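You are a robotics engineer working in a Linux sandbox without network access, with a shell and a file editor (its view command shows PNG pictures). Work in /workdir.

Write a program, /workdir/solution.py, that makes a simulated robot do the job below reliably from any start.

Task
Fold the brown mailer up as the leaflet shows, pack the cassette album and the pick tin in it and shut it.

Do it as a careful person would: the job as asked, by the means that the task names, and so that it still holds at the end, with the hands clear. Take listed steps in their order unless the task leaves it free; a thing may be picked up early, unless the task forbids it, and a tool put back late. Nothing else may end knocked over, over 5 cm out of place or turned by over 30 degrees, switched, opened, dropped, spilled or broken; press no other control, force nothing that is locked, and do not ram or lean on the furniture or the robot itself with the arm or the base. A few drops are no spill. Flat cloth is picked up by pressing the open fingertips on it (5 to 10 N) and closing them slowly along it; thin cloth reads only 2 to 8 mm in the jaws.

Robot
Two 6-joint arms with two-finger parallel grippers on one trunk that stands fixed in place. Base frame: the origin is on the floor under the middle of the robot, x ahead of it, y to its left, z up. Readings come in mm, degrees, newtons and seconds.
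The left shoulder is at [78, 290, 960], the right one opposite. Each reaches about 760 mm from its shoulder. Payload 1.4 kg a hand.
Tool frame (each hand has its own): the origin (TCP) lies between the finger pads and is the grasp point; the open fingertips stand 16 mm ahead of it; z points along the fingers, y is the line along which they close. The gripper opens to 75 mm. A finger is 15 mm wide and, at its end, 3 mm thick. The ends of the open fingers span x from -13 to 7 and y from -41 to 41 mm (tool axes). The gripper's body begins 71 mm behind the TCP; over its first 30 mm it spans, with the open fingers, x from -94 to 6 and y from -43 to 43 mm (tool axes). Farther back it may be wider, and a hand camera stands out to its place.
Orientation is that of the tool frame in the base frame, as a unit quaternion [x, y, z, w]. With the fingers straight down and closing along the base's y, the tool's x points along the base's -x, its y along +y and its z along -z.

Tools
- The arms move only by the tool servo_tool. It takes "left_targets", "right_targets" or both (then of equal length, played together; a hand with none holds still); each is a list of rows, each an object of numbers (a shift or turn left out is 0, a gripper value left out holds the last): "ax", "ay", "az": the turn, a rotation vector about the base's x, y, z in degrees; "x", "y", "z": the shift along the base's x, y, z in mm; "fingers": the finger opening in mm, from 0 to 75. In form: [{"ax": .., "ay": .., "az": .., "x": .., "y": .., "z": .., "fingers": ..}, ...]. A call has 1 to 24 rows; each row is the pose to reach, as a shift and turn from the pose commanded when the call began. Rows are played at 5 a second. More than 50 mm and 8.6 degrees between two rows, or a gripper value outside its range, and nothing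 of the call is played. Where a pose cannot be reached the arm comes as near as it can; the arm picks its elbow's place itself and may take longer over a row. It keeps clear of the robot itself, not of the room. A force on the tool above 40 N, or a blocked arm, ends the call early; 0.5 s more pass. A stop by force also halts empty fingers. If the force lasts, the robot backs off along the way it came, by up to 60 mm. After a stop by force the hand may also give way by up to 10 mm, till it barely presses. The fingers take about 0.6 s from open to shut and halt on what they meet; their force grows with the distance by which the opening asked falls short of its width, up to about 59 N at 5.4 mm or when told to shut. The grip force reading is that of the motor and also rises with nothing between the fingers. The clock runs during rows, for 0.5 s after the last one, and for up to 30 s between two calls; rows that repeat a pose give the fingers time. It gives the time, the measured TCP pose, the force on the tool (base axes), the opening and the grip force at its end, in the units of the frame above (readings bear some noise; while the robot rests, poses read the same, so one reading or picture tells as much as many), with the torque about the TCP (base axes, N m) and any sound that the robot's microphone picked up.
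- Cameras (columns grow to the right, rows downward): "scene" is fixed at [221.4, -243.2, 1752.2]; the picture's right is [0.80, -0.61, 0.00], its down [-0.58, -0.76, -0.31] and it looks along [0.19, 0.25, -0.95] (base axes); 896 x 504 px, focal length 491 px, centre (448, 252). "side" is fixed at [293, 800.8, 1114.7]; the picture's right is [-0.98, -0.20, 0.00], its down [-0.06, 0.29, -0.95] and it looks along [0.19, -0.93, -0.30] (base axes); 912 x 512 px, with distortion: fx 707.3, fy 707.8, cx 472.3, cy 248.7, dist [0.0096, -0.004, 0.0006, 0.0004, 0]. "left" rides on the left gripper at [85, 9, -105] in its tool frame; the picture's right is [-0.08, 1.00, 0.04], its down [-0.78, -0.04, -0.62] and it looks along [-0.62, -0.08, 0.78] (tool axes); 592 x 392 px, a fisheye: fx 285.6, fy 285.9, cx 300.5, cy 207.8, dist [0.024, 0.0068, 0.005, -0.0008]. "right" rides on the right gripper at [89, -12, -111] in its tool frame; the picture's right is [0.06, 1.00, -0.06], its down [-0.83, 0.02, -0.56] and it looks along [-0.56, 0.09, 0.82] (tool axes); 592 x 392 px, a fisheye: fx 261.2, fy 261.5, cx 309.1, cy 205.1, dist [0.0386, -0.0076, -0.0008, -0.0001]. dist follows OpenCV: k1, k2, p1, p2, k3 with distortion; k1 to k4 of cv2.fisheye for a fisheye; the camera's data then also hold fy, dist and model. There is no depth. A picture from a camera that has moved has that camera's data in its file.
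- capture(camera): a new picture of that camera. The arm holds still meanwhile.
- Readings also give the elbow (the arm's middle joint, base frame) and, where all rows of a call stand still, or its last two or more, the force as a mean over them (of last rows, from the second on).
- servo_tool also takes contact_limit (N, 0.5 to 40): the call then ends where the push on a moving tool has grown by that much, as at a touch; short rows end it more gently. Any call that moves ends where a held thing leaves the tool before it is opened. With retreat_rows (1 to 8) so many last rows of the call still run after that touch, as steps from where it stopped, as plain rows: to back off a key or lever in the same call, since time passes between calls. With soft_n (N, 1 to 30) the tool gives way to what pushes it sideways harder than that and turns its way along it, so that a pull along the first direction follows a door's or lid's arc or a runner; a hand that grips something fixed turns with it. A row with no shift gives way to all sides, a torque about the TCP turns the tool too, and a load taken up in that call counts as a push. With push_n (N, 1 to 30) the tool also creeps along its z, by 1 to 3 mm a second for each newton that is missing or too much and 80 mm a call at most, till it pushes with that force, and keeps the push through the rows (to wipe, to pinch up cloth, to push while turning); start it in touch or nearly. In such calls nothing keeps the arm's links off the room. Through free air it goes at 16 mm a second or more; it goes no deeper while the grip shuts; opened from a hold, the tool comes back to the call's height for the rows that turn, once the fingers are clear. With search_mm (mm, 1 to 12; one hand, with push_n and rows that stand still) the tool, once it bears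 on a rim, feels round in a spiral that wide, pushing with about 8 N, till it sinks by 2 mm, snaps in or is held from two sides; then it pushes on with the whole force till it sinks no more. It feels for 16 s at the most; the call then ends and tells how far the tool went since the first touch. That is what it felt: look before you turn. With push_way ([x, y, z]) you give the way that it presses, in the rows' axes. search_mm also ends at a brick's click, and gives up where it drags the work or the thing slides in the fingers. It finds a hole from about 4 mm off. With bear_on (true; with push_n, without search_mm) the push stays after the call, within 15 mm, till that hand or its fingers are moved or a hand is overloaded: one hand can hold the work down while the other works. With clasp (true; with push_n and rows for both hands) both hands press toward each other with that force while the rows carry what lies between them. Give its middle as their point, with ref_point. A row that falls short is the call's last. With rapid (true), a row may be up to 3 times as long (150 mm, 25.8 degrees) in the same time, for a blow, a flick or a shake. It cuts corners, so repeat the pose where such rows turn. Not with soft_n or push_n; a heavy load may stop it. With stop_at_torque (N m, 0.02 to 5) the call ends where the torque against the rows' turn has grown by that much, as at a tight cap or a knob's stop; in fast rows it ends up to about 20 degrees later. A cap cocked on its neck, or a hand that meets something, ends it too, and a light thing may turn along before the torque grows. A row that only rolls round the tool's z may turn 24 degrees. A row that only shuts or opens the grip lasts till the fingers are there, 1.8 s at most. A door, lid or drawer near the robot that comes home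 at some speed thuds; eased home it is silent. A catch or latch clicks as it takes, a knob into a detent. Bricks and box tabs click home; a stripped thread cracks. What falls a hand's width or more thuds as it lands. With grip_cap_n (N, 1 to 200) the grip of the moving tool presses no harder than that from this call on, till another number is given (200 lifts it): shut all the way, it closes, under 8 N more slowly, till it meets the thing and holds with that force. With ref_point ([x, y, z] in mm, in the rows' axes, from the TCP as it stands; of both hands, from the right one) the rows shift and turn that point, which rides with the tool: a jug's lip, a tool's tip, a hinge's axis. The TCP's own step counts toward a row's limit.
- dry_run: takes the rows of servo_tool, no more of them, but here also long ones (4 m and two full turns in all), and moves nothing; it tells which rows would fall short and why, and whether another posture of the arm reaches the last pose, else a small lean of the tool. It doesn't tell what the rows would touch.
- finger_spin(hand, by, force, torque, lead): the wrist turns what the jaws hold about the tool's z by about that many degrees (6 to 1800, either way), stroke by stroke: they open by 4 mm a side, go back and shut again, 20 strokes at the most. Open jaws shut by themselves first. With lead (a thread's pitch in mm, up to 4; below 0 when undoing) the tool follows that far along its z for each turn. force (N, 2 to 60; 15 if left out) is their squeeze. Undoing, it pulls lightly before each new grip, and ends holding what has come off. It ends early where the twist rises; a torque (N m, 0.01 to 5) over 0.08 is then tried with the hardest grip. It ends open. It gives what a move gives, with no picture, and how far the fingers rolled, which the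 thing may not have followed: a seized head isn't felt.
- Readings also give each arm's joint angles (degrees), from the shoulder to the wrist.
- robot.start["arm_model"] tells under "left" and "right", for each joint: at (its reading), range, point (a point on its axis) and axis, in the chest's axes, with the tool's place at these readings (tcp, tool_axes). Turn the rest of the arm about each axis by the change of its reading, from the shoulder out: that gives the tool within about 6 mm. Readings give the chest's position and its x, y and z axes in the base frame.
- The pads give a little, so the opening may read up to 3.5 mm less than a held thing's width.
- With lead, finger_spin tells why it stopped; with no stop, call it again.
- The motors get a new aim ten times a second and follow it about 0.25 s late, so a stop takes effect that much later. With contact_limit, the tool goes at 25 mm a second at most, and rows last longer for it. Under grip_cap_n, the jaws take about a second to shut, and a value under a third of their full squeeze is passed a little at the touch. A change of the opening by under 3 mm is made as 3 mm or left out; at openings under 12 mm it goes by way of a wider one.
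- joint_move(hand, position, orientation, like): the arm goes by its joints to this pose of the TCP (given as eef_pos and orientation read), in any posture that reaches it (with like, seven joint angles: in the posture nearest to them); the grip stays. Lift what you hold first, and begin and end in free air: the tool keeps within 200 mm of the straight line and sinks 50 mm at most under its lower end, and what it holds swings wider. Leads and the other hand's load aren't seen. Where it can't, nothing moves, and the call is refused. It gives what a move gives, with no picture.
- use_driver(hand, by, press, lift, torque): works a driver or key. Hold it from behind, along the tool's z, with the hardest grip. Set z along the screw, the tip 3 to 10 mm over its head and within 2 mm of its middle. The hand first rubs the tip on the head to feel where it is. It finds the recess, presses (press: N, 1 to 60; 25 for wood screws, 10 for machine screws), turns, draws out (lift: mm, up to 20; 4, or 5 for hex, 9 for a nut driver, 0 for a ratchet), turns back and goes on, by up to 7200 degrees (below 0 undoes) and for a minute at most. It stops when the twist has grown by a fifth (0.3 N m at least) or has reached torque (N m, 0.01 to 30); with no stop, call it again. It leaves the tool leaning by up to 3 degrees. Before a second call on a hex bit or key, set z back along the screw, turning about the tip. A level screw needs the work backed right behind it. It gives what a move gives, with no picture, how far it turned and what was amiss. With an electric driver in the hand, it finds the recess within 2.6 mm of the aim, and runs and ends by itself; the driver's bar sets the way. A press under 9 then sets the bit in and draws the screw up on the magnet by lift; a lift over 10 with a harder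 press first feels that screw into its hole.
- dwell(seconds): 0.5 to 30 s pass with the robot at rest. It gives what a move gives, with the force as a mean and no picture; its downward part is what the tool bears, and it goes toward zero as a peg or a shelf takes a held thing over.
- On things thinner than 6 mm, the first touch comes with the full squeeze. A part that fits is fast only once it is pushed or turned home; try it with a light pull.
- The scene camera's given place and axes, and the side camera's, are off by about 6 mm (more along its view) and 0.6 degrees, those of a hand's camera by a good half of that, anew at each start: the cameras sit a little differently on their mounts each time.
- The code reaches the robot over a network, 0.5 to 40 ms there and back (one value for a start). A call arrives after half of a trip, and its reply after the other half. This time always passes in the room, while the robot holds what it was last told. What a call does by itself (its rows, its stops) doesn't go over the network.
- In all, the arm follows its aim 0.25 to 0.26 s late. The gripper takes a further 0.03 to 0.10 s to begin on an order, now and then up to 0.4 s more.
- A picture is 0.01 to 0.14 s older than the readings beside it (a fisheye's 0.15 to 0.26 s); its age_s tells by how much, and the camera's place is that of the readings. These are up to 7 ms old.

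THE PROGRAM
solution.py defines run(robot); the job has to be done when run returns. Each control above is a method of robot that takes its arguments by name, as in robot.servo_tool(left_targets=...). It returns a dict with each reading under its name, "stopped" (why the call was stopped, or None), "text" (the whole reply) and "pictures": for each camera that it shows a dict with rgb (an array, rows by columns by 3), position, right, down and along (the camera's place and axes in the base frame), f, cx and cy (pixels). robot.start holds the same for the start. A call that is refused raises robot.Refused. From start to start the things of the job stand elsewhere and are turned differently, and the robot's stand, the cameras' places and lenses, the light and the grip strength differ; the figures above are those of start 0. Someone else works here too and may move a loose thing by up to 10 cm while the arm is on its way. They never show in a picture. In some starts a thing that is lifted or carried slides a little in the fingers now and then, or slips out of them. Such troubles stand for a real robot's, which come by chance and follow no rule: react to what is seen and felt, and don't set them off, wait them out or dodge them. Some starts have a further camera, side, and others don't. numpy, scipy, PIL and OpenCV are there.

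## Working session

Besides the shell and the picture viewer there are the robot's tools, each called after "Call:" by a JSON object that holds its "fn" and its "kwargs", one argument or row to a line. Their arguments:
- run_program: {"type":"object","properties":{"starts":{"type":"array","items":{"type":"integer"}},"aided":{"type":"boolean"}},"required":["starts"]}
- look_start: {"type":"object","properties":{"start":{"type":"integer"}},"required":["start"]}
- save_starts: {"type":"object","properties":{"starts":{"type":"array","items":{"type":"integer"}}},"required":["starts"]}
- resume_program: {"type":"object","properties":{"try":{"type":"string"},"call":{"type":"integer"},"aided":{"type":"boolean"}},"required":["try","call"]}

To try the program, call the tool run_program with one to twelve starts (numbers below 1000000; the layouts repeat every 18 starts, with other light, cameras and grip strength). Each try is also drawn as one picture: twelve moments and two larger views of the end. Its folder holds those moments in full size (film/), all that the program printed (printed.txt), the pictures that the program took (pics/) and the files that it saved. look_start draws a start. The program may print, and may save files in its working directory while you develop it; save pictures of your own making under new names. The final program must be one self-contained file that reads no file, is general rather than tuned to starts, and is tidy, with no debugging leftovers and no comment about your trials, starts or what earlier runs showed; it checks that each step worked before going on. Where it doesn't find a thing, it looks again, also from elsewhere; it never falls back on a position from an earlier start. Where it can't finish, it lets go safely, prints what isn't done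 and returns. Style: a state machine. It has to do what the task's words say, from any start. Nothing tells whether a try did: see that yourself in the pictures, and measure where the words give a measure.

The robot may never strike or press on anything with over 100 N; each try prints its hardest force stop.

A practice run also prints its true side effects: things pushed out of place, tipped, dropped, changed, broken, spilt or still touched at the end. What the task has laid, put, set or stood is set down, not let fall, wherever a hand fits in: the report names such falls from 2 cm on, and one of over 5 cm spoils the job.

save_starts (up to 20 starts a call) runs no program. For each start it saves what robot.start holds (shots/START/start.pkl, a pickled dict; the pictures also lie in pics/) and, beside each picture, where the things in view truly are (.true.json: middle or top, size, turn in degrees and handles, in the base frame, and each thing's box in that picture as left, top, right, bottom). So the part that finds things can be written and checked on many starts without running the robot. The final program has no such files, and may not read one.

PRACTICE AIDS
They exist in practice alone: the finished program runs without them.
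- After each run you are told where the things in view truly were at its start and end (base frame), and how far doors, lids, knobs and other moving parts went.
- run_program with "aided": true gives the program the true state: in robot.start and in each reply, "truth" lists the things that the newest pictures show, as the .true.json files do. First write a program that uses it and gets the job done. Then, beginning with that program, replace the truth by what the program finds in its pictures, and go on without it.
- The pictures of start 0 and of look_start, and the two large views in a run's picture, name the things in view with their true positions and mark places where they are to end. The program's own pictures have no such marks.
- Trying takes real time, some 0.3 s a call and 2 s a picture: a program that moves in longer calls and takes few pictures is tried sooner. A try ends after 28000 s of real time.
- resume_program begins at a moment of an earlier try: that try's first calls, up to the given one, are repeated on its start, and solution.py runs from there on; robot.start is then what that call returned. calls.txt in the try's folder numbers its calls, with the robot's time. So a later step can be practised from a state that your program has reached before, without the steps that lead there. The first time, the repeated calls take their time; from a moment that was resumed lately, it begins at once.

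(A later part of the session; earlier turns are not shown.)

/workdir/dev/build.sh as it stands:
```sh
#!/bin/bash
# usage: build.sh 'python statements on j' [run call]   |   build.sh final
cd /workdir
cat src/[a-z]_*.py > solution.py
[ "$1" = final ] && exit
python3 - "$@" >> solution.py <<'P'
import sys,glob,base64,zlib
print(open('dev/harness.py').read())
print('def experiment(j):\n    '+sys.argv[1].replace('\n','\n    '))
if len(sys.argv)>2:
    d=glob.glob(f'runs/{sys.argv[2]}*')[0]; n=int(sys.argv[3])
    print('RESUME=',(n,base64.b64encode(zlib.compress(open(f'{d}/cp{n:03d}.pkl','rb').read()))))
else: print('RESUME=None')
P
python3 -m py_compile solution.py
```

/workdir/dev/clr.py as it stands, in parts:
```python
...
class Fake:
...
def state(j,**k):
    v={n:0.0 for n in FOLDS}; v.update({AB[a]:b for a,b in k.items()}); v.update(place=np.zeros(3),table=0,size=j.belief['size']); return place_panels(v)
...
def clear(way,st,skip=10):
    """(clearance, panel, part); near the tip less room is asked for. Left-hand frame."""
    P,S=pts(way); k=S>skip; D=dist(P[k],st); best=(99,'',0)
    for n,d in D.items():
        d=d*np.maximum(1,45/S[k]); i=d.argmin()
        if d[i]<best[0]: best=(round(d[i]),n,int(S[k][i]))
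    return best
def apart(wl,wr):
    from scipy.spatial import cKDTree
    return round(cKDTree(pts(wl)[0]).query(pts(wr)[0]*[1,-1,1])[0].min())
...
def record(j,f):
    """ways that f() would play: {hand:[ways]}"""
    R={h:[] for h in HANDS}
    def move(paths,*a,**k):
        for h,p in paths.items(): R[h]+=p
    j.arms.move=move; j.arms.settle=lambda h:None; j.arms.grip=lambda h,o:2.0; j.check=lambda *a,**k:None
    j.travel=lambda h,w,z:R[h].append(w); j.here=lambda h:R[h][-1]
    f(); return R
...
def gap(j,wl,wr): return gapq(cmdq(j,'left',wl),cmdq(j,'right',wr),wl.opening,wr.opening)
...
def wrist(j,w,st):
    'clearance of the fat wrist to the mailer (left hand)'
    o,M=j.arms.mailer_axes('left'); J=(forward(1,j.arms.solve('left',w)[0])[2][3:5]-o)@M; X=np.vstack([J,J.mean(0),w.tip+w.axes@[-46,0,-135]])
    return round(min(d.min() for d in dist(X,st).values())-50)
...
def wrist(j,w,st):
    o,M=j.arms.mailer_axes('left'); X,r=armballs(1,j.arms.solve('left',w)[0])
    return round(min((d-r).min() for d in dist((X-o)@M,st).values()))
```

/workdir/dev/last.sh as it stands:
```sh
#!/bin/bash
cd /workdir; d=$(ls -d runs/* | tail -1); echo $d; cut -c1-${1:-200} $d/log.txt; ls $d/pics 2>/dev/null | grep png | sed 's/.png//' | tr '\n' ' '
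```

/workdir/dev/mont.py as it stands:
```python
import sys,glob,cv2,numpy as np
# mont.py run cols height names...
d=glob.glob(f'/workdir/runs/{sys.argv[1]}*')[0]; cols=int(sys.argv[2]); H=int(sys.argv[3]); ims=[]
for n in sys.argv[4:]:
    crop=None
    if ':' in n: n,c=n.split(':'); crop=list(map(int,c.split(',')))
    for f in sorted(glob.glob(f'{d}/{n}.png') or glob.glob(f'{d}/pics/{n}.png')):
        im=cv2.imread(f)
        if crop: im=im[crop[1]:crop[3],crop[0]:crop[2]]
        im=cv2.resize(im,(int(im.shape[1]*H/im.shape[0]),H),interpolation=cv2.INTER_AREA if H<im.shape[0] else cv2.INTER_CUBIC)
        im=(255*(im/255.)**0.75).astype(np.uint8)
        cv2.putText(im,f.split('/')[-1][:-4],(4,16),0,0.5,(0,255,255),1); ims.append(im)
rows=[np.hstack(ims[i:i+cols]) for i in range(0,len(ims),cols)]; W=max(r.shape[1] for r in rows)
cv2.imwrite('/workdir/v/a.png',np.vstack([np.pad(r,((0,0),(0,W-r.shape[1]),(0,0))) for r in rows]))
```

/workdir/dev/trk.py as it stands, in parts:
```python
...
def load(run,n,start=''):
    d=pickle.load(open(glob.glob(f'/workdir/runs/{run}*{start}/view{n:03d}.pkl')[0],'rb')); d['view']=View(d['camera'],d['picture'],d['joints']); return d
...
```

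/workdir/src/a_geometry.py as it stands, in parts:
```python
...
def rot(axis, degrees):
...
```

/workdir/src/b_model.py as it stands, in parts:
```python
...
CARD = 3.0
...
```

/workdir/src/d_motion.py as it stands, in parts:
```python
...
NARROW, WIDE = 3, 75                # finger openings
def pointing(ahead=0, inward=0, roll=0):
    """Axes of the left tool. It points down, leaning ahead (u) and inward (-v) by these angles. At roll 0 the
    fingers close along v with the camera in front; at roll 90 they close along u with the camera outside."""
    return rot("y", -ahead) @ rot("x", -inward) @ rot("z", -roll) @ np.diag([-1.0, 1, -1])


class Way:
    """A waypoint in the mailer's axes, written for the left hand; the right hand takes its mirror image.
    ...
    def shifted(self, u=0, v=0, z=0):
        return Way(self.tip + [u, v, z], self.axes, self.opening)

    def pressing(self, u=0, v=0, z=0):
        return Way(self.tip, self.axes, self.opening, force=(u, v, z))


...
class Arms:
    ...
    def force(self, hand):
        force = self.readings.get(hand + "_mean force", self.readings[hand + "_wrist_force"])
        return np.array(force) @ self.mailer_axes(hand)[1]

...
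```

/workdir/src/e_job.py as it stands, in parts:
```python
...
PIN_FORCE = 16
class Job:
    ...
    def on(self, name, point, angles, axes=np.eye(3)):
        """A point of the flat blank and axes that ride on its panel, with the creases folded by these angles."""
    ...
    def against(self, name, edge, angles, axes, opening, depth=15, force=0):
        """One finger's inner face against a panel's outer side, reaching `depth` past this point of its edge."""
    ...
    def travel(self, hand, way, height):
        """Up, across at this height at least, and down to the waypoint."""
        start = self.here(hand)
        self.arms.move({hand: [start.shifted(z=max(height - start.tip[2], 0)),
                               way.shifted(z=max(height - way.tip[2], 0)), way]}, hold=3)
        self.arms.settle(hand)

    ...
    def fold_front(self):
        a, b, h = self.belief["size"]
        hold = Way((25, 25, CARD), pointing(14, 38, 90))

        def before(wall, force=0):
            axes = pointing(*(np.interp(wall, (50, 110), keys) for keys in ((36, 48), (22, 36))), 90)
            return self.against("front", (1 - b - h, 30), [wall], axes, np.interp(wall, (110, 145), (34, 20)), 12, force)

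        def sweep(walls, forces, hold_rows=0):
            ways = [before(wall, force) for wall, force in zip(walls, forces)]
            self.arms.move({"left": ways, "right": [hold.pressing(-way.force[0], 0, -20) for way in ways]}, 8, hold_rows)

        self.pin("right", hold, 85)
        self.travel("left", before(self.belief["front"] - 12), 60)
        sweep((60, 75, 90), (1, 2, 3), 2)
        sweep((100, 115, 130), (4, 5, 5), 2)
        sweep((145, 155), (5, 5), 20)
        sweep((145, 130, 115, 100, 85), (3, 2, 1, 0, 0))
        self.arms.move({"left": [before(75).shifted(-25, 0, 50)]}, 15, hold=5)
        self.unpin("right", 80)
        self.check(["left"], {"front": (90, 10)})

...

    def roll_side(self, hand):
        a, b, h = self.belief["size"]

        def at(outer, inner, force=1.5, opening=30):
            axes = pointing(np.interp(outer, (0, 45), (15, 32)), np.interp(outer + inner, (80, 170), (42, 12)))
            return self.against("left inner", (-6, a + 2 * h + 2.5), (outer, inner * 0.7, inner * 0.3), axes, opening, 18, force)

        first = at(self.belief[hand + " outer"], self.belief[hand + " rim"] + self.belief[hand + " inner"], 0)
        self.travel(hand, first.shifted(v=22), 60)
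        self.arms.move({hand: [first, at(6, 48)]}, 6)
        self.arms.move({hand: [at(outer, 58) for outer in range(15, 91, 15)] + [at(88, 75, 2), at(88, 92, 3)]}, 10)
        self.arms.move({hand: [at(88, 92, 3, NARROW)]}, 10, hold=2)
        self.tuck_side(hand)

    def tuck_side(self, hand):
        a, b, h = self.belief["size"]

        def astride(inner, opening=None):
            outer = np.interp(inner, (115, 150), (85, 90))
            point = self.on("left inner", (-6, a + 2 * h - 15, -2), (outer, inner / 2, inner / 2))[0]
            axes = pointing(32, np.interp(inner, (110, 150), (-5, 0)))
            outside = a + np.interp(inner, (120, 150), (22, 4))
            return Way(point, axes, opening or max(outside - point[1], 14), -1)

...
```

```bash
cd /workdir && dev/last.sh
```

```text
runs/052_start0
41 AID (0.0 0.0 0.0) 0 bm=[391,-37,739]-85/0 ca=[509,304,771]-88/0 pt=[470,-324,746]140/0 lfe=1 low=1 B=31 rlw=32
42 travel l(-44 -19 15) e(1 -4 0) F(0 0 1)  
43 pin l(-43 -13 3) e(2 2 0) F(-1 -2 16)  bm=[392,-37,739]-86/0
44 travel r(131 140 16) e(2 1 -1) F(-2 0 1)  
45 fold_back r(124 70 13) e(-5 1 -3) F(2 4 -1)  bm=[392,-36,739]-85/0 rlw=41
47 fold_back r(18 67 39) e(13 -2 0) F(6 0 4)  bm=[391,-36,739]-85/0 F=1 B=142 rbe=-17 rlw=32
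48 fold_back r(80 148 102) e(2 -1 0) F(-3 0 0)  low=0 B=80 rbe=-5
49 unpin l(-40 -9 35) e(3 4 2) F(0 -1 -1)  bm=[392,-35,739]-85/0 B=79
51 AID (0.2 0.2 -0.2) [208, 286] 
64 AID (-0.2 0.1 -0.0) [139] bm=[390,-38,739]-85/0 F=56 lbe=-5 B=68
   !! 70 {'stopped': 'stopped in row 4 (right hand): the force on the tool passed its limit at 40 N (the readings are from after the stop); the commanded pose is now the measured one', 'stopped in row
File "solution.py", line 649, in move | File "solution.py", line 680, in play | <run_path>.Failed: a move was stopped: stopped in row 4 (right hand): the force on the tool passed its limit at 40 N (th
71 snap ('scene',) bm=[393,-37,739]-86/0 lfe=-12 F=140 rfe=-12
END bm=[393,-37,739]-86/0 ca=[509,304,771]-88/0 pt=[470,-324,746]140/0 lfe=-12 F=140 lbe=-5 B=68 rfe=-12 rbe=-5 rlw=32
056_right 068_right 069_scene 086_left 095_scene 
```

```bash
cd /workdir && python3 - <<'E'
from dev.ed import *
rep("hold.pressing(-way.force[0], 0, -20)","hold.pressing(-0.8 * way.force[0], 0, -13)")
E
dev/build.sh 'j.check([]); j.fold_front(); QUIET.append(1); need("F",75); j.hold_base("right"); j.fold_back_ear("left"); j.fold_front_ear("left"); j.hook_side("left"); j.travel("left",Way((0,230,90),pointing(10,20,30)),60); j.unpin("right",80); j.travel("right",Way((0,170,90),pointing(0,30,60)),90); j.hold_base("left"); j.fold_back_ear("right"); j.fold_front_ear("right"); j.stand_front("right"); j.hook_side("right"); j.travel("right",Way((0,230,60),pointing(10,20,0)),60); j.unpin("left",70); j.check(HANDS); QUIET.pop(); j.hold_ear("left"); need("rwt",12); j.roll_side("right"); snap("scene")' 052 64
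```

```text
(no output)
```

Call:
{"fn": "resume_program", "kwargs": {
  "try": "052_start0",
  "call": 64,
  "aided": true
}}

```text
start 0: the program ran to its end; ended at 146 s after 7 calls; force stops 1, the hardest at 40 N; side effects: order is still touched; order front is still touched; picture: runs/053_start0/film.png
truly, at the start (base frame, mm): brown mailer middle [386.0, 23.0, 739.0], turned -93.0 degrees; cassette album middle [509.0, 304.0, 771.0], turned -88.0 degrees; brown mailer inside top [390.0, 23.0, 740.0], turned -93.0 degrees; pick tin middle [470.0, -324.0, 746.0], turned 140.0 degrees; brown mailer left front ear middle [308.0, 147.0, 739.0], turned to -0.0 degrees (shut 90.0, open 0.0); brown mailer left outer wall middle [393.0, 151.0, 739.0], turned to -0.0 degrees (shut 90.0, open 0.0); brown mailer left wall top middle [394.0, 183.0, 739.0], turned to 0.0 degrees (shut 90.0, open 0.0); brown mailer front wall middle [301.0, 27.0, 739.0], turned to 0.0 degrees (shut 90.0, open 0.0); brown mailer left inner wall middle [396.0, 215.0, 739.0], turned to 0.0 degrees (shut 90.0, open 0.0); brown mailer left back ear middle [477.0, 139.0, 739.0], turned to 0.0 degrees (shut 90.0, open 0.0); brown mailer back wall middle [472.0, 19.0, 739.0], turned to -0.0 degrees (shut 90.0, open 0.0); brown mailer right front ear middle [296.0, -93.0, 739.0], turned to -0.0 degrees (shut 90.0, open 0.0); brown mailer right outer wall middle [380.0, -104.0, 739.0], turned to -0.0 degrees (shut 90.0, open 0.0); brown mailer left lid wing middle [562.0, 123.0, 739.0], turned to 0.0 degrees (shut 90.0, open 0.0); brown mailer lid middle [556.0, 15.0, 739.0], turned to -0.0 degrees (shut 90.0, open 0.0); brown mailer right wall top middle [378.0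, -137.0, 739.0], turned to 0.0 degrees (shut 90.0, open 0.0)
truly, at the end (base frame, mm): brown mailer middle [394.0, -37.0, 739.0], turned -86.0 degrees; cassette album middle [509.0, 304.0, 771.0], turned -88.0 degrees; brown mailer inside top [398.0, -37.0, 740.0], turned -86.0 degrees; pick tin middle [470.0, -324.0, 746.0], turned 140.0 degrees; brown mailer front wall middle [359.0, -39.0, 758.0], turned to 138.7 degrees (shut 90.0, open 0.0); brown mailer back wall middle [462.0, -33.0, 766.0], turned to 68.1 degrees (shut 90.0, open 0.0); brown mailer left front ear middle [348.0, 80.0, 761.0], turned to -10.0 degrees (shut 90.0, open 0.0); brown mailer right outer wall middle [402.0, -164.0, 739.0], turned to 0.2 degrees (shut 90.0, open 0.0); brown mailer right back ear middle [470.0, -152.0, 764.0], turned to -4.6 degrees (shut 90.0, open 0.0); brown mailer right front ear middle [363.0, -159.0, 761.0], turned to -10.0 degrees (shut 90.0, open 0.0); brown mailer left outer wall middle [386.0, 90.0, 739.0], turned to 0.3 degrees (shut 90.0, open 0.0); brown mailer lid middle [493.0, -31.0, 844.0], turned to -0.5 degrees (shut 90.0, open 0.0); brown mailer right wall top middle [404.0, -197.0, 739.0], turned to 0.0 degrees (shut 90.0, open 0.0); brown mailer left back ear middle [455.0, 87.0, 764.0], turned to -4.6 degrees (shut 90.0, open 0.0); brown mailer left wall top middle [384.0, 123.0, 739.0], turned to 0.1 degrees (shut 90.0, open 0.0); brown mailer right lid wing middle [490.0, -136.0, 849.0], turned to 32.2 degrees (shut 90.0, open 0.0)
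truly, parts that move: brown mailer left front ear turns from 90 (shut) to 0 (open) degrees: -0 at the start, -10.3 to 1 on the way, -10 at the end; brown mailer left outer wall turns from 90 (shut) to 0 (open) degrees: -0 at the start, -0 to 0.7 on the way, 0.3 at the end; brown mailer left wall top turns from 90 (shut) to 0 (open) degrees: 0 at the start, 0 to 0.1 on the way, 0.1 at the end; brown mailer front wall turns from 90 (shut) to 0 (open) degrees: 0 at the start, 0 to 138.7 on the way, 138.7 at the end; brown mailer left inner wall turns from 90 (shut) to 0 (open) degrees: 0 at the start, 0 to 0 on the way, 0 at the end; brown mailer left back ear turns from 90 (shut) to 0 (open) degrees: 0 at the start, -4.6 to 0.1 on the way, -4.6 at the end; brown mailer back wall turns from 90 (shut) to 0 (open) degrees: -0 at the start, -0 to 142.5 on the way, 68.1 at the end; brown mailer right front ear turns from 90 (shut) to 0 (open) degrees: -0 at the start, -10.3 to -0 on the way, -10 at the end
```

```bash
cd /workdir && dev/last.sh
```

```text
runs/053_start0
64 AID (-0.2 0.1 -0.0) 0 bm=[390,-38,739]-85/0 ca=[509,304,771]-88/0 pt=[470,-324,746]140/0 lfe=1 F=56 lbe=-5 B=68 rbe=-5 rlw=32
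65 travel r(24 27 14) e(-1 2 -1) F(-1 0 1)  
66 pin r(20 26 1) e(-5 1 -2) F(-3 5 23)  bm=[390,-37,739]-85/0
67 travel l(-82 31 38) e(-2 1 -2) F(0 0 1)  
68 sweep l(-46 33 58) e(2 3 -1) F(-3 0 1) r(19 25 1) e(-6 0 -2) F(-2 6 22)  F=87
69 sweep l(-18 34 47) e(3 4 -2) F(-4 1 3) r(19 25 2) e(-6 0 -1) F(-1 6 21)  bm=[390,-37,739]-86/0 lfe=0 F=130
   !! 70 {'stopped': 'stopped in row 4 (right hand): the force on the tool passed its limit at 40 N (the readings are from after the stop); the commanded pose is now the measured one', 'stopped in row
70 sweep l(-11 33 42) e(-1 3 10) F(-3 1 1) r(25 25 5) e(0 0 2) F(-2 3 7)  bm=[394,-37,739]-86/0 lfe=-10 F=139 rfe=-10
File "solution.py", line 649, in move | File "solution.py", line 680, in play | <run_path>.Failed: a move was stopped: stopped in row 4 (right hand): the force on the tool passed its limit at 40 N (th
71 snap ('scene',) 
END bm=[394,-37,739]-86/0 ca=[509,304,771]-88/0 pt=[470,-324,746]140/0 lfe=-10 F=139 lbe=-5 B=68 rfe=-10 rbe=-5 rlw=32
087_left 096_scene 
```

```bash
cd /workdir && cat >> dev/clr.py <<'E'
def resumed(run,n):
    j=Job(Fake()); a,b,c,T=pickle.load(open(glob.glob(f'/workdir/runs/{run}*')[0]+f'/cp{n:03d}.pkl','rb')); j.__dict__.update(a); j.arms.__dict__.update(b); j.belief.values,j.belief.cov=c; j.T=T; return j
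E
python3 - <<'E'
from dev.clr import *
j=resumed('053',64); R=record(j,j.fold_front)
for w,x,F in zip(R['left'][5:9],R['right'][7:11],(115,130,145,155)):
    print(gap(j,w,x),gap(j,w.pressing(),x.shifted(-6)),apart(w,x.shifted(-6)),clear(x.shifted(-6),state(j,B=68,F=F)))
E
python3 dev/mont.py 053 1 420 096_scene:310,130,590,350
```

```text
30 22 25 (3, 'front', 100)
29 20 23 (6, 'front', 52)
22 14 20 (0, 'front', 52)
18 9 16 (2, 'front', 43)
```

View /workdir/v/a.png

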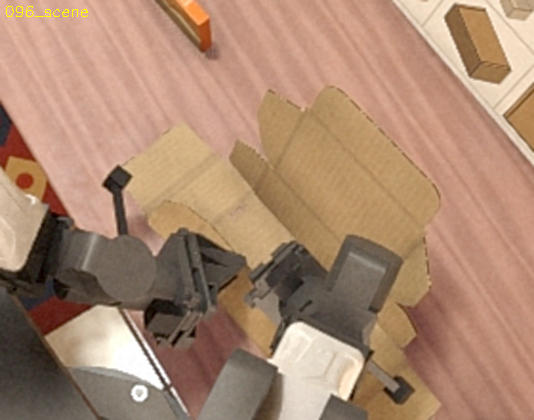

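```bash
cd /workdir && python3 - <<'E'
from dev.ed import *
rep("Way((25, 25, CARD), pointing(14, 38, 90))","Way((b - 22, 25, CARD), pointing(9, 36, 90))")
rep("(1 - b - h, 30), [wall], axes, np.interp(wall, (110, 145)","(1 - b - h, 37), [wall], axes, np.interp(wall, (110, 145)")
rep("0, -13)","0, -PIN_FORCE)")
from dev.clr import *
j=resumed('053',64); R=record(j,j.fold_front)
for w,x,F in zip(R['left'][5:9],R['right'][7:11],(115,130,145,155)):
    print(gap(j,w,x),gap(j,w.pressing(),x.shifted(-6)),clear(x.shifted(-6),state(j,B=68,F=F)),wrist(j,x,state(j,B=70)))
E
dev/build.sh 'j.check([]); j.fold_front(); QUIET.append(1); need("F",75); j.hold_base("right"); j.fold_back_ear("left"); j.fold_front_ear("left"); j.hook_side("left"); j.travel("left",Way((0,230,90),pointing(10,20,30)),60); j.unpin("right",80); j.travel("right",Way((0,170,90),pointing(0,30,60)),90); j.hold_base("left"); j.fold_back_ear("right"); j.fold_front_ear("right"); j.stand_front("right"); j.hook_side("right"); j.travel("right",Way((0,230,60),pointing(10,20,0)),60); j.unpin("left",70); j.check(HANDS); QUIET.pop(); j.hold_ear("left"); need("rwt",12); j.roll_side("right"); snap("scene")' 052 64
```

```text
34 26 (8, 'front', 100) 17
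35 25 (14, 'front', 100) 17
30 26 (12, 'front', 52) 17
27 24 (12, 'front', 43) 17
```

Call:
{"fn": "resume_program", "kwargs": {
  "try": "052_start0",
  "call": 64,
  "aided": true
}}

```text
start 0: the program ran to its end; ended at 332 s after 83 calls; force stops 0; side effects: order left back ear is still touched; order left front ear is still touched; picture: runs/054_start0/film.png
truly, at the start (base frame, mm): brown mailer middle [386.0, 23.0, 739.0], turned -93.0 degrees; cassette album middle [509.0, 304.0, 771.0], turned -88.0 degrees; brown mailer inside top [390.0, 23.0, 740.0], turned -93.0 degrees; pick tin middle [470.0, -324.0, 746.0], turned 140.0 degrees; brown mailer left front ear middle [308.0, 147.0, 739.0], turned to -0.0 degrees (shut 90.0, open 0.0); brown mailer left outer wall middle [393.0, 151.0, 739.0], turned to -0.0 degrees (shut 90.0, open 0.0); brown mailer left wall top middle [394.0, 183.0, 739.0], turned to 0.0 degrees (shut 90.0, open 0.0); brown mailer front wall middle [301.0, 27.0, 739.0], turned to 0.0 degrees (shut 90.0, open 0.0); brown mailer left inner wall middle [396.0, 215.0, 739.0], turned to 0.0 degrees (shut 90.0, open 0.0); brown mailer left back ear middle [477.0, 139.0, 739.0], turned to 0.0 degrees (shut 90.0, open 0.0); brown mailer back wall middle [472.0, 19.0, 739.0], turned to -0.0 degrees (shut 90.0, open 0.0); brown mailer right front ear middle [296.0, -93.0, 739.0], turned to -0.0 degrees (shut 90.0, open 0.0); brown mailer right outer wall middle [380.0, -104.0, 739.0], turned to -0.0 degrees (shut 90.0, open 0.0); brown mailer left lid wing middle [562.0, 123.0, 739.0], turned to 0.0 degrees (shut 90.0, open 0.0); brown mailer lid middle [556.0, 15.0, 739.0], turned to -0.0 degrees (shut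 90.0, open 0.0); brown mailer right wall top middle [378.0, -137.0, 739.0], turned to 0.0 degrees (shut 90.0, open 0.0)
truly, at the end (base frame, mm): brown mailer middle [396.0, -40.0, 739.0], turned -86.0 degrees; cassette album middle [509.0, 304.0, 771.0], turned -88.0 degrees; brown mailer inside top [400.0, -40.0, 741.0], turned -86.0 degrees; pick tin middle [470.0, -324.0, 746.0], turned 140.0 degrees; brown mailer left back ear middle [420.0, 65.0, 766.0], turned to 70.4 degrees (shut 90.0, open 0.0); brown mailer left outer wall middle [386.0, 87.0, 739.0], turned to 0.9 degrees (shut 90.0, open 0.0); brown mailer left front ear middle [355.0, 56.0, 769.0], turned to 80.2 degrees (shut 90.0, open 0.0); brown mailer left wall top middle [384.0, 119.0, 741.0], turned to 22.0 degrees (shut 90.0, open 0.0); brown mailer right front ear middle [370.0, -142.0, 769.0], turned to 80.5 degrees (shut 90.0, open 0.0); brown mailer left inner wall middle [382.0, 149.0, 754.0], turned to 0.1 degrees (shut 90.0, open 0.0); brown mailer left lid wing middle [442.0, 72.0, 853.0], turned to 0.1 degrees (shut 90.0, open 0.0); brown mailer right lid wing middle [450.0, -143.0, 853.0], turned to 24.6 degrees (shut 90.0, open 0.0); brown mailer right back ear middle [435.0, -138.0, 766.0], turned to 77.4 degrees (shut 90.0, open 0.0); brown mailer front wall middle [338.0, -45.0, 768.0], turned to 85.7 degrees (shut 90.0, open 0.0); brown mailer back wall middle [452.0, -36.0, 768.0], turned to 91.6 degrees (shut 90.0, open 0.0); brown mailer right outer wall middle [406.0, -167.0, 739.0], turned to -0.0 degrees (shut 90.0, open 0.0)
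truly, parts that move: brown mailer left front ear turns from 90 (shut) to 0 (open) degrees: -0 at the start, -39.4 to 141 on the way, 80.2 at the end; brown mailer left outer wall turns from 90 (shut) to 0 (open) degrees: -0 at the start, -0 to 7.2 on the way, 0.9 at the end; brown mailer left wall top turns from 90 (shut) to 0 (open) degrees: 0 at the start, 0 to 48.3 on the way, 22 at the end; brown mailer front wall turns from 90 (shut) to 0 (open) degrees: 0 at the start, 0 to 149.7 on the way, 85.7 at the end; brown mailer left inner wall turns from 90 (shut) to 0 (open) degrees: 0 at the start, 0 to 13.9 on the way, 0.1 at the end; brown mailer left back ear turns from 90 (shut) to 0 (open) degrees: 0 at the start, -4.6 to 142 on the way, 70.4 at the end; brown mailer back wall turns from 90 (shut) to 0 (open) degrees: -0 at the start, -0 to 91.6 on the way, 91.6 at the end; brown mailer right front ear turns from 90 (shut) to 0 (open) degrees: -0 at the start, -39.4 to 143.3 on the way, 80.5 at the end
```

```bash
cd /workdir && dev/last.sh
```

```text
runs/054_start0
64 AID (-0.2 0.1 -0.0) 0 bm=[390,-38,739]-85/0 ca=[509,304,771]-88/0 pt=[470,-324,746]140/0 lfe=1 F=56 lbe=-5 B=68 rbe=-5 rlw=32
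65 travel r(34 26 15) e(-1 1 0) F(0 0 1)  
66 pin r(30 27 2) e(-4 2 -1) F(-2 4 22)  
67 travel l(-82 37 39) e(-2 0 -1) F(0 0 0)  
68 sweep l(-46 41 57) e(1 4 -2) F(-3 0 1) r(28 27 1) e(-6 2 -2) F(-1 5 23)  bm=[390,-37,739]-85/0 F=87
69 sweep l(-18 42 44) e(2 5 -4) F(-4 2 4) r(27 27 0) e(-8 2 -3) F(0 5 23)  bm=[390,-37,739]-86/0 lfe=0 F=133
70 sweep l(-5 41 33) e(4 4 1) F(-10 6 12) r(31 28 0) e(-3 3 -3) F(-1 5 24)  bm=[396,-38,739]-87/0 lfe=-39 F=150 rfe=-39
71 sweep l(-47 30 65) e(4 -7 7) F(1 0 -2) r(33 27 1) e(-2 2 -2) F(-2 6 23)  lfe=-18 F=86 rfe=-18
72 fold_front l(-82 33 110) e(2 -4 3) F(0 0 -1)  
73 unpin r(39 26 83) e(6 -1 1) F(1 0 -1)  
74 AID (-0.0 -0.1 0.1) [80] 
83 AID (0.3 0.4 0.1) [173] lbe=80 L=-1
88 AID (0.2 0.6 0.2) [98] lfe=79 F=78
96 AID (0.1 0.7 0.2) [85] low=7 lwt=38 liw=7
107 AID (0.1 -0.7 0.1) [170] bm=[396,-37,739]-87/0 low=0 lwt=22 liw=0 rbe=77
112 AID (0.3 -0.5 0.1) [111] F=74 rfe=80
117 AID (0.8 -0.7 0.1) [133] F=86
125 AID (0.9 0.4 0.3) [138] bm=[396,-38,739]-87/0 rwt=18
129 AID (-0.2 1.1 0.4) [72, 201] 
130 travel l(49 102 78) e(2 1 1) F(0 0 1)  
131 hold_ear l(30 100 37) e(-2 -1 0) F(0 0 1)  
133 hold_ear l(16 109 20) e(-5 3 -4) F(-4 2 11)  bm=[395,-39,739]-86/0 lfe=80 lbe=70 B=91
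134 travel r(-11 214 15) e(-2 -2 -1) F(0 0 1)  lbe=71
135 roll_side r(-8 176 48) e(1 1 -1) F(2 2 -1)  bm=[396,-39,739]-85/0 lbe=70 row=7 rwt=36 riw=8
136 roll_side r(-10 43 67) e(-3 1 -3) F(-1 2 0)  bm=[395,-40,739]-86/0 lfe=81 low=1 lbe=71 B=92
137 roll_side r(-11 59 63) e(-5 4 -4) F(1 -1 -1)  row=0
138 tuck_side r(-7 93 55) e(0 2 -1) F(0 0 1)  
139 tuck_side r(-3 89 39) e(3 2 1) F(-1 0 3)  rlw=25
140 tuck_side r(-6 89 29) e(0 1 0) F(-1 0 0)  rfe=86
141 tuck_side r(-6 96 22) e(0 1 -1) F(0 0 1)  riw=0
143 tuck_side r(-6 97 22) e(0 1 0) F(-1 0 1)  rfe=91
145 tuck_side r(-39 96 92) e(2 -1 1) F(1 0 0)  bm=[396,-40,739]-86/0 lfe=80 lbe=70 rfe=80
146 AID (0.0 -0.1 -0.0) [124] 
147 snap ('scene',) 
END bm=[396,-40,739]-86/0 ca=[509,304,771]-88/0 pt=[470,-324,746]140/0 lfe=80 low=1 lwt=22 F=86 lbe=70 B=92 rfe=80 L=-1 rwt=36 rbe=77 rlw=25
088_left 100_left 112_left 118_left 127_left 141_right 147_right 152_right 161_right 165_left 166_right 185_right 186_scene 
```

```bash
cd /workdir
python3 - <<'E'
from dev.ed import *
sub('roll_side','''
    def roll_side(self, hand):
        a, b, h = self.belief["size"]

        def at(outer, inner, force=1.5, opening=30):
            axes = pointing(np.interp(outer, (50, 90), (20, 32)), np.interp(outer + inner, (90, 130), (2, 12)))
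            return self.against("left inner", (-6, a + 2 * h + 2.5), (outer, inner * 0.8, inner * 0.2), axes, opening, 22, force)

        def grip(outer, inner, opening=0, force=0):
            axes = rot("x", outer + inner - 90) @ pointing(20)
            return Way(self.on("left inner", (-6, a + 2 * h - 20, CARD / 2), (outer, inner * 0.8, inner * 0.2))[0], axes, opening)

        angles = [self.belief[f"{hand} {name}"] for name in ("outer", "rim", "inner")]
        first = self.against("left inner", (-6, a + 2 * h + 2.5), angles, grip(0, 47).axes, 36, 20)
        raised = self.against("left inner", (-6, a + 2 * h + 2.5), (5, 34, 8), first.axes, 30, 22, 1.5)
        self.travel(hand, first.shifted(v=22), 60)
        self.arms.move({hand: [first, raised, grip(5, 42)]}, 5, hold=2)
        self.arms.move({hand: [grip(outer, 42) for outer in (20, 35, 50)]}, 8, hold=5)
        self.arms.move({hand: [at(50, 42, 1, 14), at(60, 50)]}, 6, hold=2)
        self.arms.move({hand: [at(75, 55), at(88, 58)]}, 10, hold=2)
        self.arms.move({hand: [at(88, 75, 2), at(88, 92, 3), at(88, 92, 3, NARROW)]}, 10, hold=2)
        self.tuck_side(hand)
''')
E
dev/build.sh 'j.check([]); j.roll_side("right"); snap("scene")' 054 133
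```

```text
(no output)
```

Call:
{"fn": "resume_program", "kwargs": {
  "try": "054_start0",
  "call": 133,
  "aided": true
}}

```text
start 0: the program ran to its end; ended at 338 s after 16 calls; force stops 0; side effects: order left back ear is still touched; picture: runs/055_start0/film.png
truly, at the start (base frame, mm): brown mailer middle [386.0, 23.0, 739.0], turned -93.0 degrees; cassette album middle [509.0, 304.0, 771.0], turned -88.0 degrees; brown mailer inside top [390.0, 23.0, 740.0], turned -93.0 degrees; pick tin middle [470.0, -324.0, 746.0], turned 140.0 degrees; brown mailer left front ear middle [308.0, 147.0, 739.0], turned to -0.0 degrees (shut 90.0, open 0.0); brown mailer left outer wall middle [393.0, 151.0, 739.0], turned to -0.0 degrees (shut 90.0, open 0.0); brown mailer left wall top middle [394.0, 183.0, 739.0], turned to 0.0 degrees (shut 90.0, open 0.0); brown mailer front wall middle [301.0, 27.0, 739.0], turned to 0.0 degrees (shut 90.0, open 0.0); brown mailer left inner wall middle [396.0, 215.0, 739.0], turned to 0.0 degrees (shut 90.0, open 0.0); brown mailer left back ear middle [477.0, 139.0, 739.0], turned to 0.0 degrees (shut 90.0, open 0.0); brown mailer back wall middle [472.0, 19.0, 739.0], turned to -0.0 degrees (shut 90.0, open 0.0); brown mailer right front ear middle [296.0, -93.0, 739.0], turned to -0.0 degrees (shut 90.0, open 0.0); brown mailer right outer wall middle [380.0, -104.0, 739.0], turned to -0.0 degrees (shut 90.0, open 0.0); brown mailer left lid wing middle [562.0, 123.0, 739.0], turned to 0.0 degrees (shut 90.0, open 0.0); brown mailer lid middle [556.0, 15.0, 739.0], turned to -0.0 degrees (shut 90.0, open 0.0); brown mailer right wall top middle [378.0, -137.0, 739.0], turned to 0.0 degrees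 (shut 90.0, open 0.0)
truly, at the end (base frame, mm): brown mailer middle [398.0, -41.0, 739.0], turned -85.0 degrees; cassette album middle [509.0, 304.0, 771.0], turned -88.0 degrees; brown mailer inside top [402.0, -40.0, 741.0], turned -85.0 degrees; pick tin middle [470.0, -324.0, 746.0], turned 140.0 degrees; brown mailer left back ear middle [421.0, 65.0, 766.0], turned to 69.6 degrees (shut 90.0, open 0.0); brown mailer left outer wall middle [387.0, 86.0, 739.0], turned to 0.9 degrees (shut 90.0, open 0.0); brown mailer left front ear middle [356.0, 55.0, 769.0], turned to 79.2 degrees (shut 90.0, open 0.0); brown mailer left wall top middle [384.0, 118.0, 741.0], turned to 22.0 degrees (shut 90.0, open 0.0); brown mailer right front ear middle [373.0, -143.0, 769.0], turned to 80.5 degrees (shut 90.0, open 0.0); brown mailer left inner wall middle [382.0, 148.0, 754.0], turned to 0.1 degrees (shut 90.0, open 0.0); brown mailer left lid wing middle [444.0, 72.0, 853.0], turned to 0.1 degrees (shut 90.0, open 0.0); brown mailer right lid wing middle [453.0, -142.0, 853.0], turned to 28.9 degrees (shut 90.0, open 0.0); brown mailer right back ear middle [439.0, -138.0, 766.0], turned to 77.4 degrees (shut 90.0, open 0.0); brown mailer front wall middle [340.0, -46.0, 768.0], turned to 85.6 degrees (shut 90.0, open 0.0); brown mailer right outer wall middle [410.0, -168.0, 742.0], turned to 6.3 degrees (shut 90.0, open 0.0); brown mailer back wall middle [454.0, -36.0, 768.0], turned to 91.3 degrees (shut 90.0, open 0.0)
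truly, parts that move: brown mailer left front ear turns from 90 (shut) to 0 (open) degrees: -0 at the start, -39.4 to 141 on the way, 79.2 at the end; brown mailer left outer wall turns from 90 (shut) to 0 (open) degrees: -0 at the start, -0 to 7.2 on the way, 0.9 at the end; brown mailer left wall top turns from 90 (shut) to 0 (open) degrees: 0 at the start, 0 to 48.3 on the way, 22 at the end; brown mailer front wall turns from 90 (shut) to 0 (open) degrees: 0 at the start, 0 to 149.7 on the way, 85.6 at the end; brown mailer left inner wall turns from 90 (shut) to 0 (open) degrees: 0 at the start, 0 to 13.9 on the way, 0.1 at the end; brown mailer left back ear turns from 90 (shut) to 0 (open) degrees: 0 at the start, -4.6 to 142 on the way, 69.6 at the end; brown mailer back wall turns from 90 (shut) to 0 (open) degrees: -0 at the start, -0 to 91.3 on the way, 91.3 at the end; brown mailer right front ear turns from 90 (shut) to 0 (open) degrees: -0 at the start, -39.4 to 143.3 on the way, 80.5 at the end
```

```bash
cd /workdir && dev/last.sh
```

```text
runs/055_start0
133 AID (0.0 0.0 0.0) 0 bm=[395,-39,739]-86/0 ca=[509,304,771]-88/0 pt=[470,-324,746]140/0 lfe=80 lwt=22 F=86 lbe=70 B=91 rfe=80 L=-1 rwt=18 rbe=77 rlw=32
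134 travel r(-8 211 17) e(-2 -1 -1) F(0 0 1)  lbe=71
135 roll_side r(-4 184 36) e(2 0 2) F(-1 -1 0)  bm=[396,-39,740]-85/0 lfe=81 row=7 rwt=34 riw=6 rbe=78
136 roll_side r(-3 146 87) e(3 10 1) F(-3 4 -4)  bm=[398,-41,748]-85/5 lfe=85 low=5 lbe=74 row=25 rwt=57 riw=9 rbe=81
137 roll_side r(-7 99 94) e(-1 -4 1) F(2 0 0)  bm=[398,-41,739]-85/0 lfe=80 low=1 lbe=70 row=6 rwt=36 riw=0 rbe=77
138 roll_side r(-11 54 88) e(-3 -1 -1) F(0 1 1)  lfe=79
139 roll_side r(-12 62 62) e(-6 3 -4) F(1 -1 -1)  
140 tuck_side r(-7 91 57) e(0 0 0) F(0 0 1)  
141 tuck_side r(-7 88 37) e(-1 1 -1) F(-1 0 1)  rlw=31
142 tuck_side r(-6 88 29) e(0 1 -1) F(0 0 1)  rfe=86
143 tuck_side r(-7 95 23) e(-1 0 0) F(-1 0 1)  
145 tuck_side r(-7 97 22) e(0 1 0) F(-1 0 1)  rfe=90
147 tuck_side r(-41 96 93) e(1 -1 1) F(1 0 -1)  rfe=80 rlw=29
148 AID (-0.1 0.3 -0.3) [131] 
149 snap ('scene',) 
END bm=[398,-41,739]-85/0 ca=[509,304,771]-88/0 pt=[470,-324,746]140/0 lfe=79 low=1 lwt=22 F=86 lbe=70 B=91 rfe=80 row=6 L=-1 rwt=36 rbe=77 rlw=29
188_right 189_scene 
```

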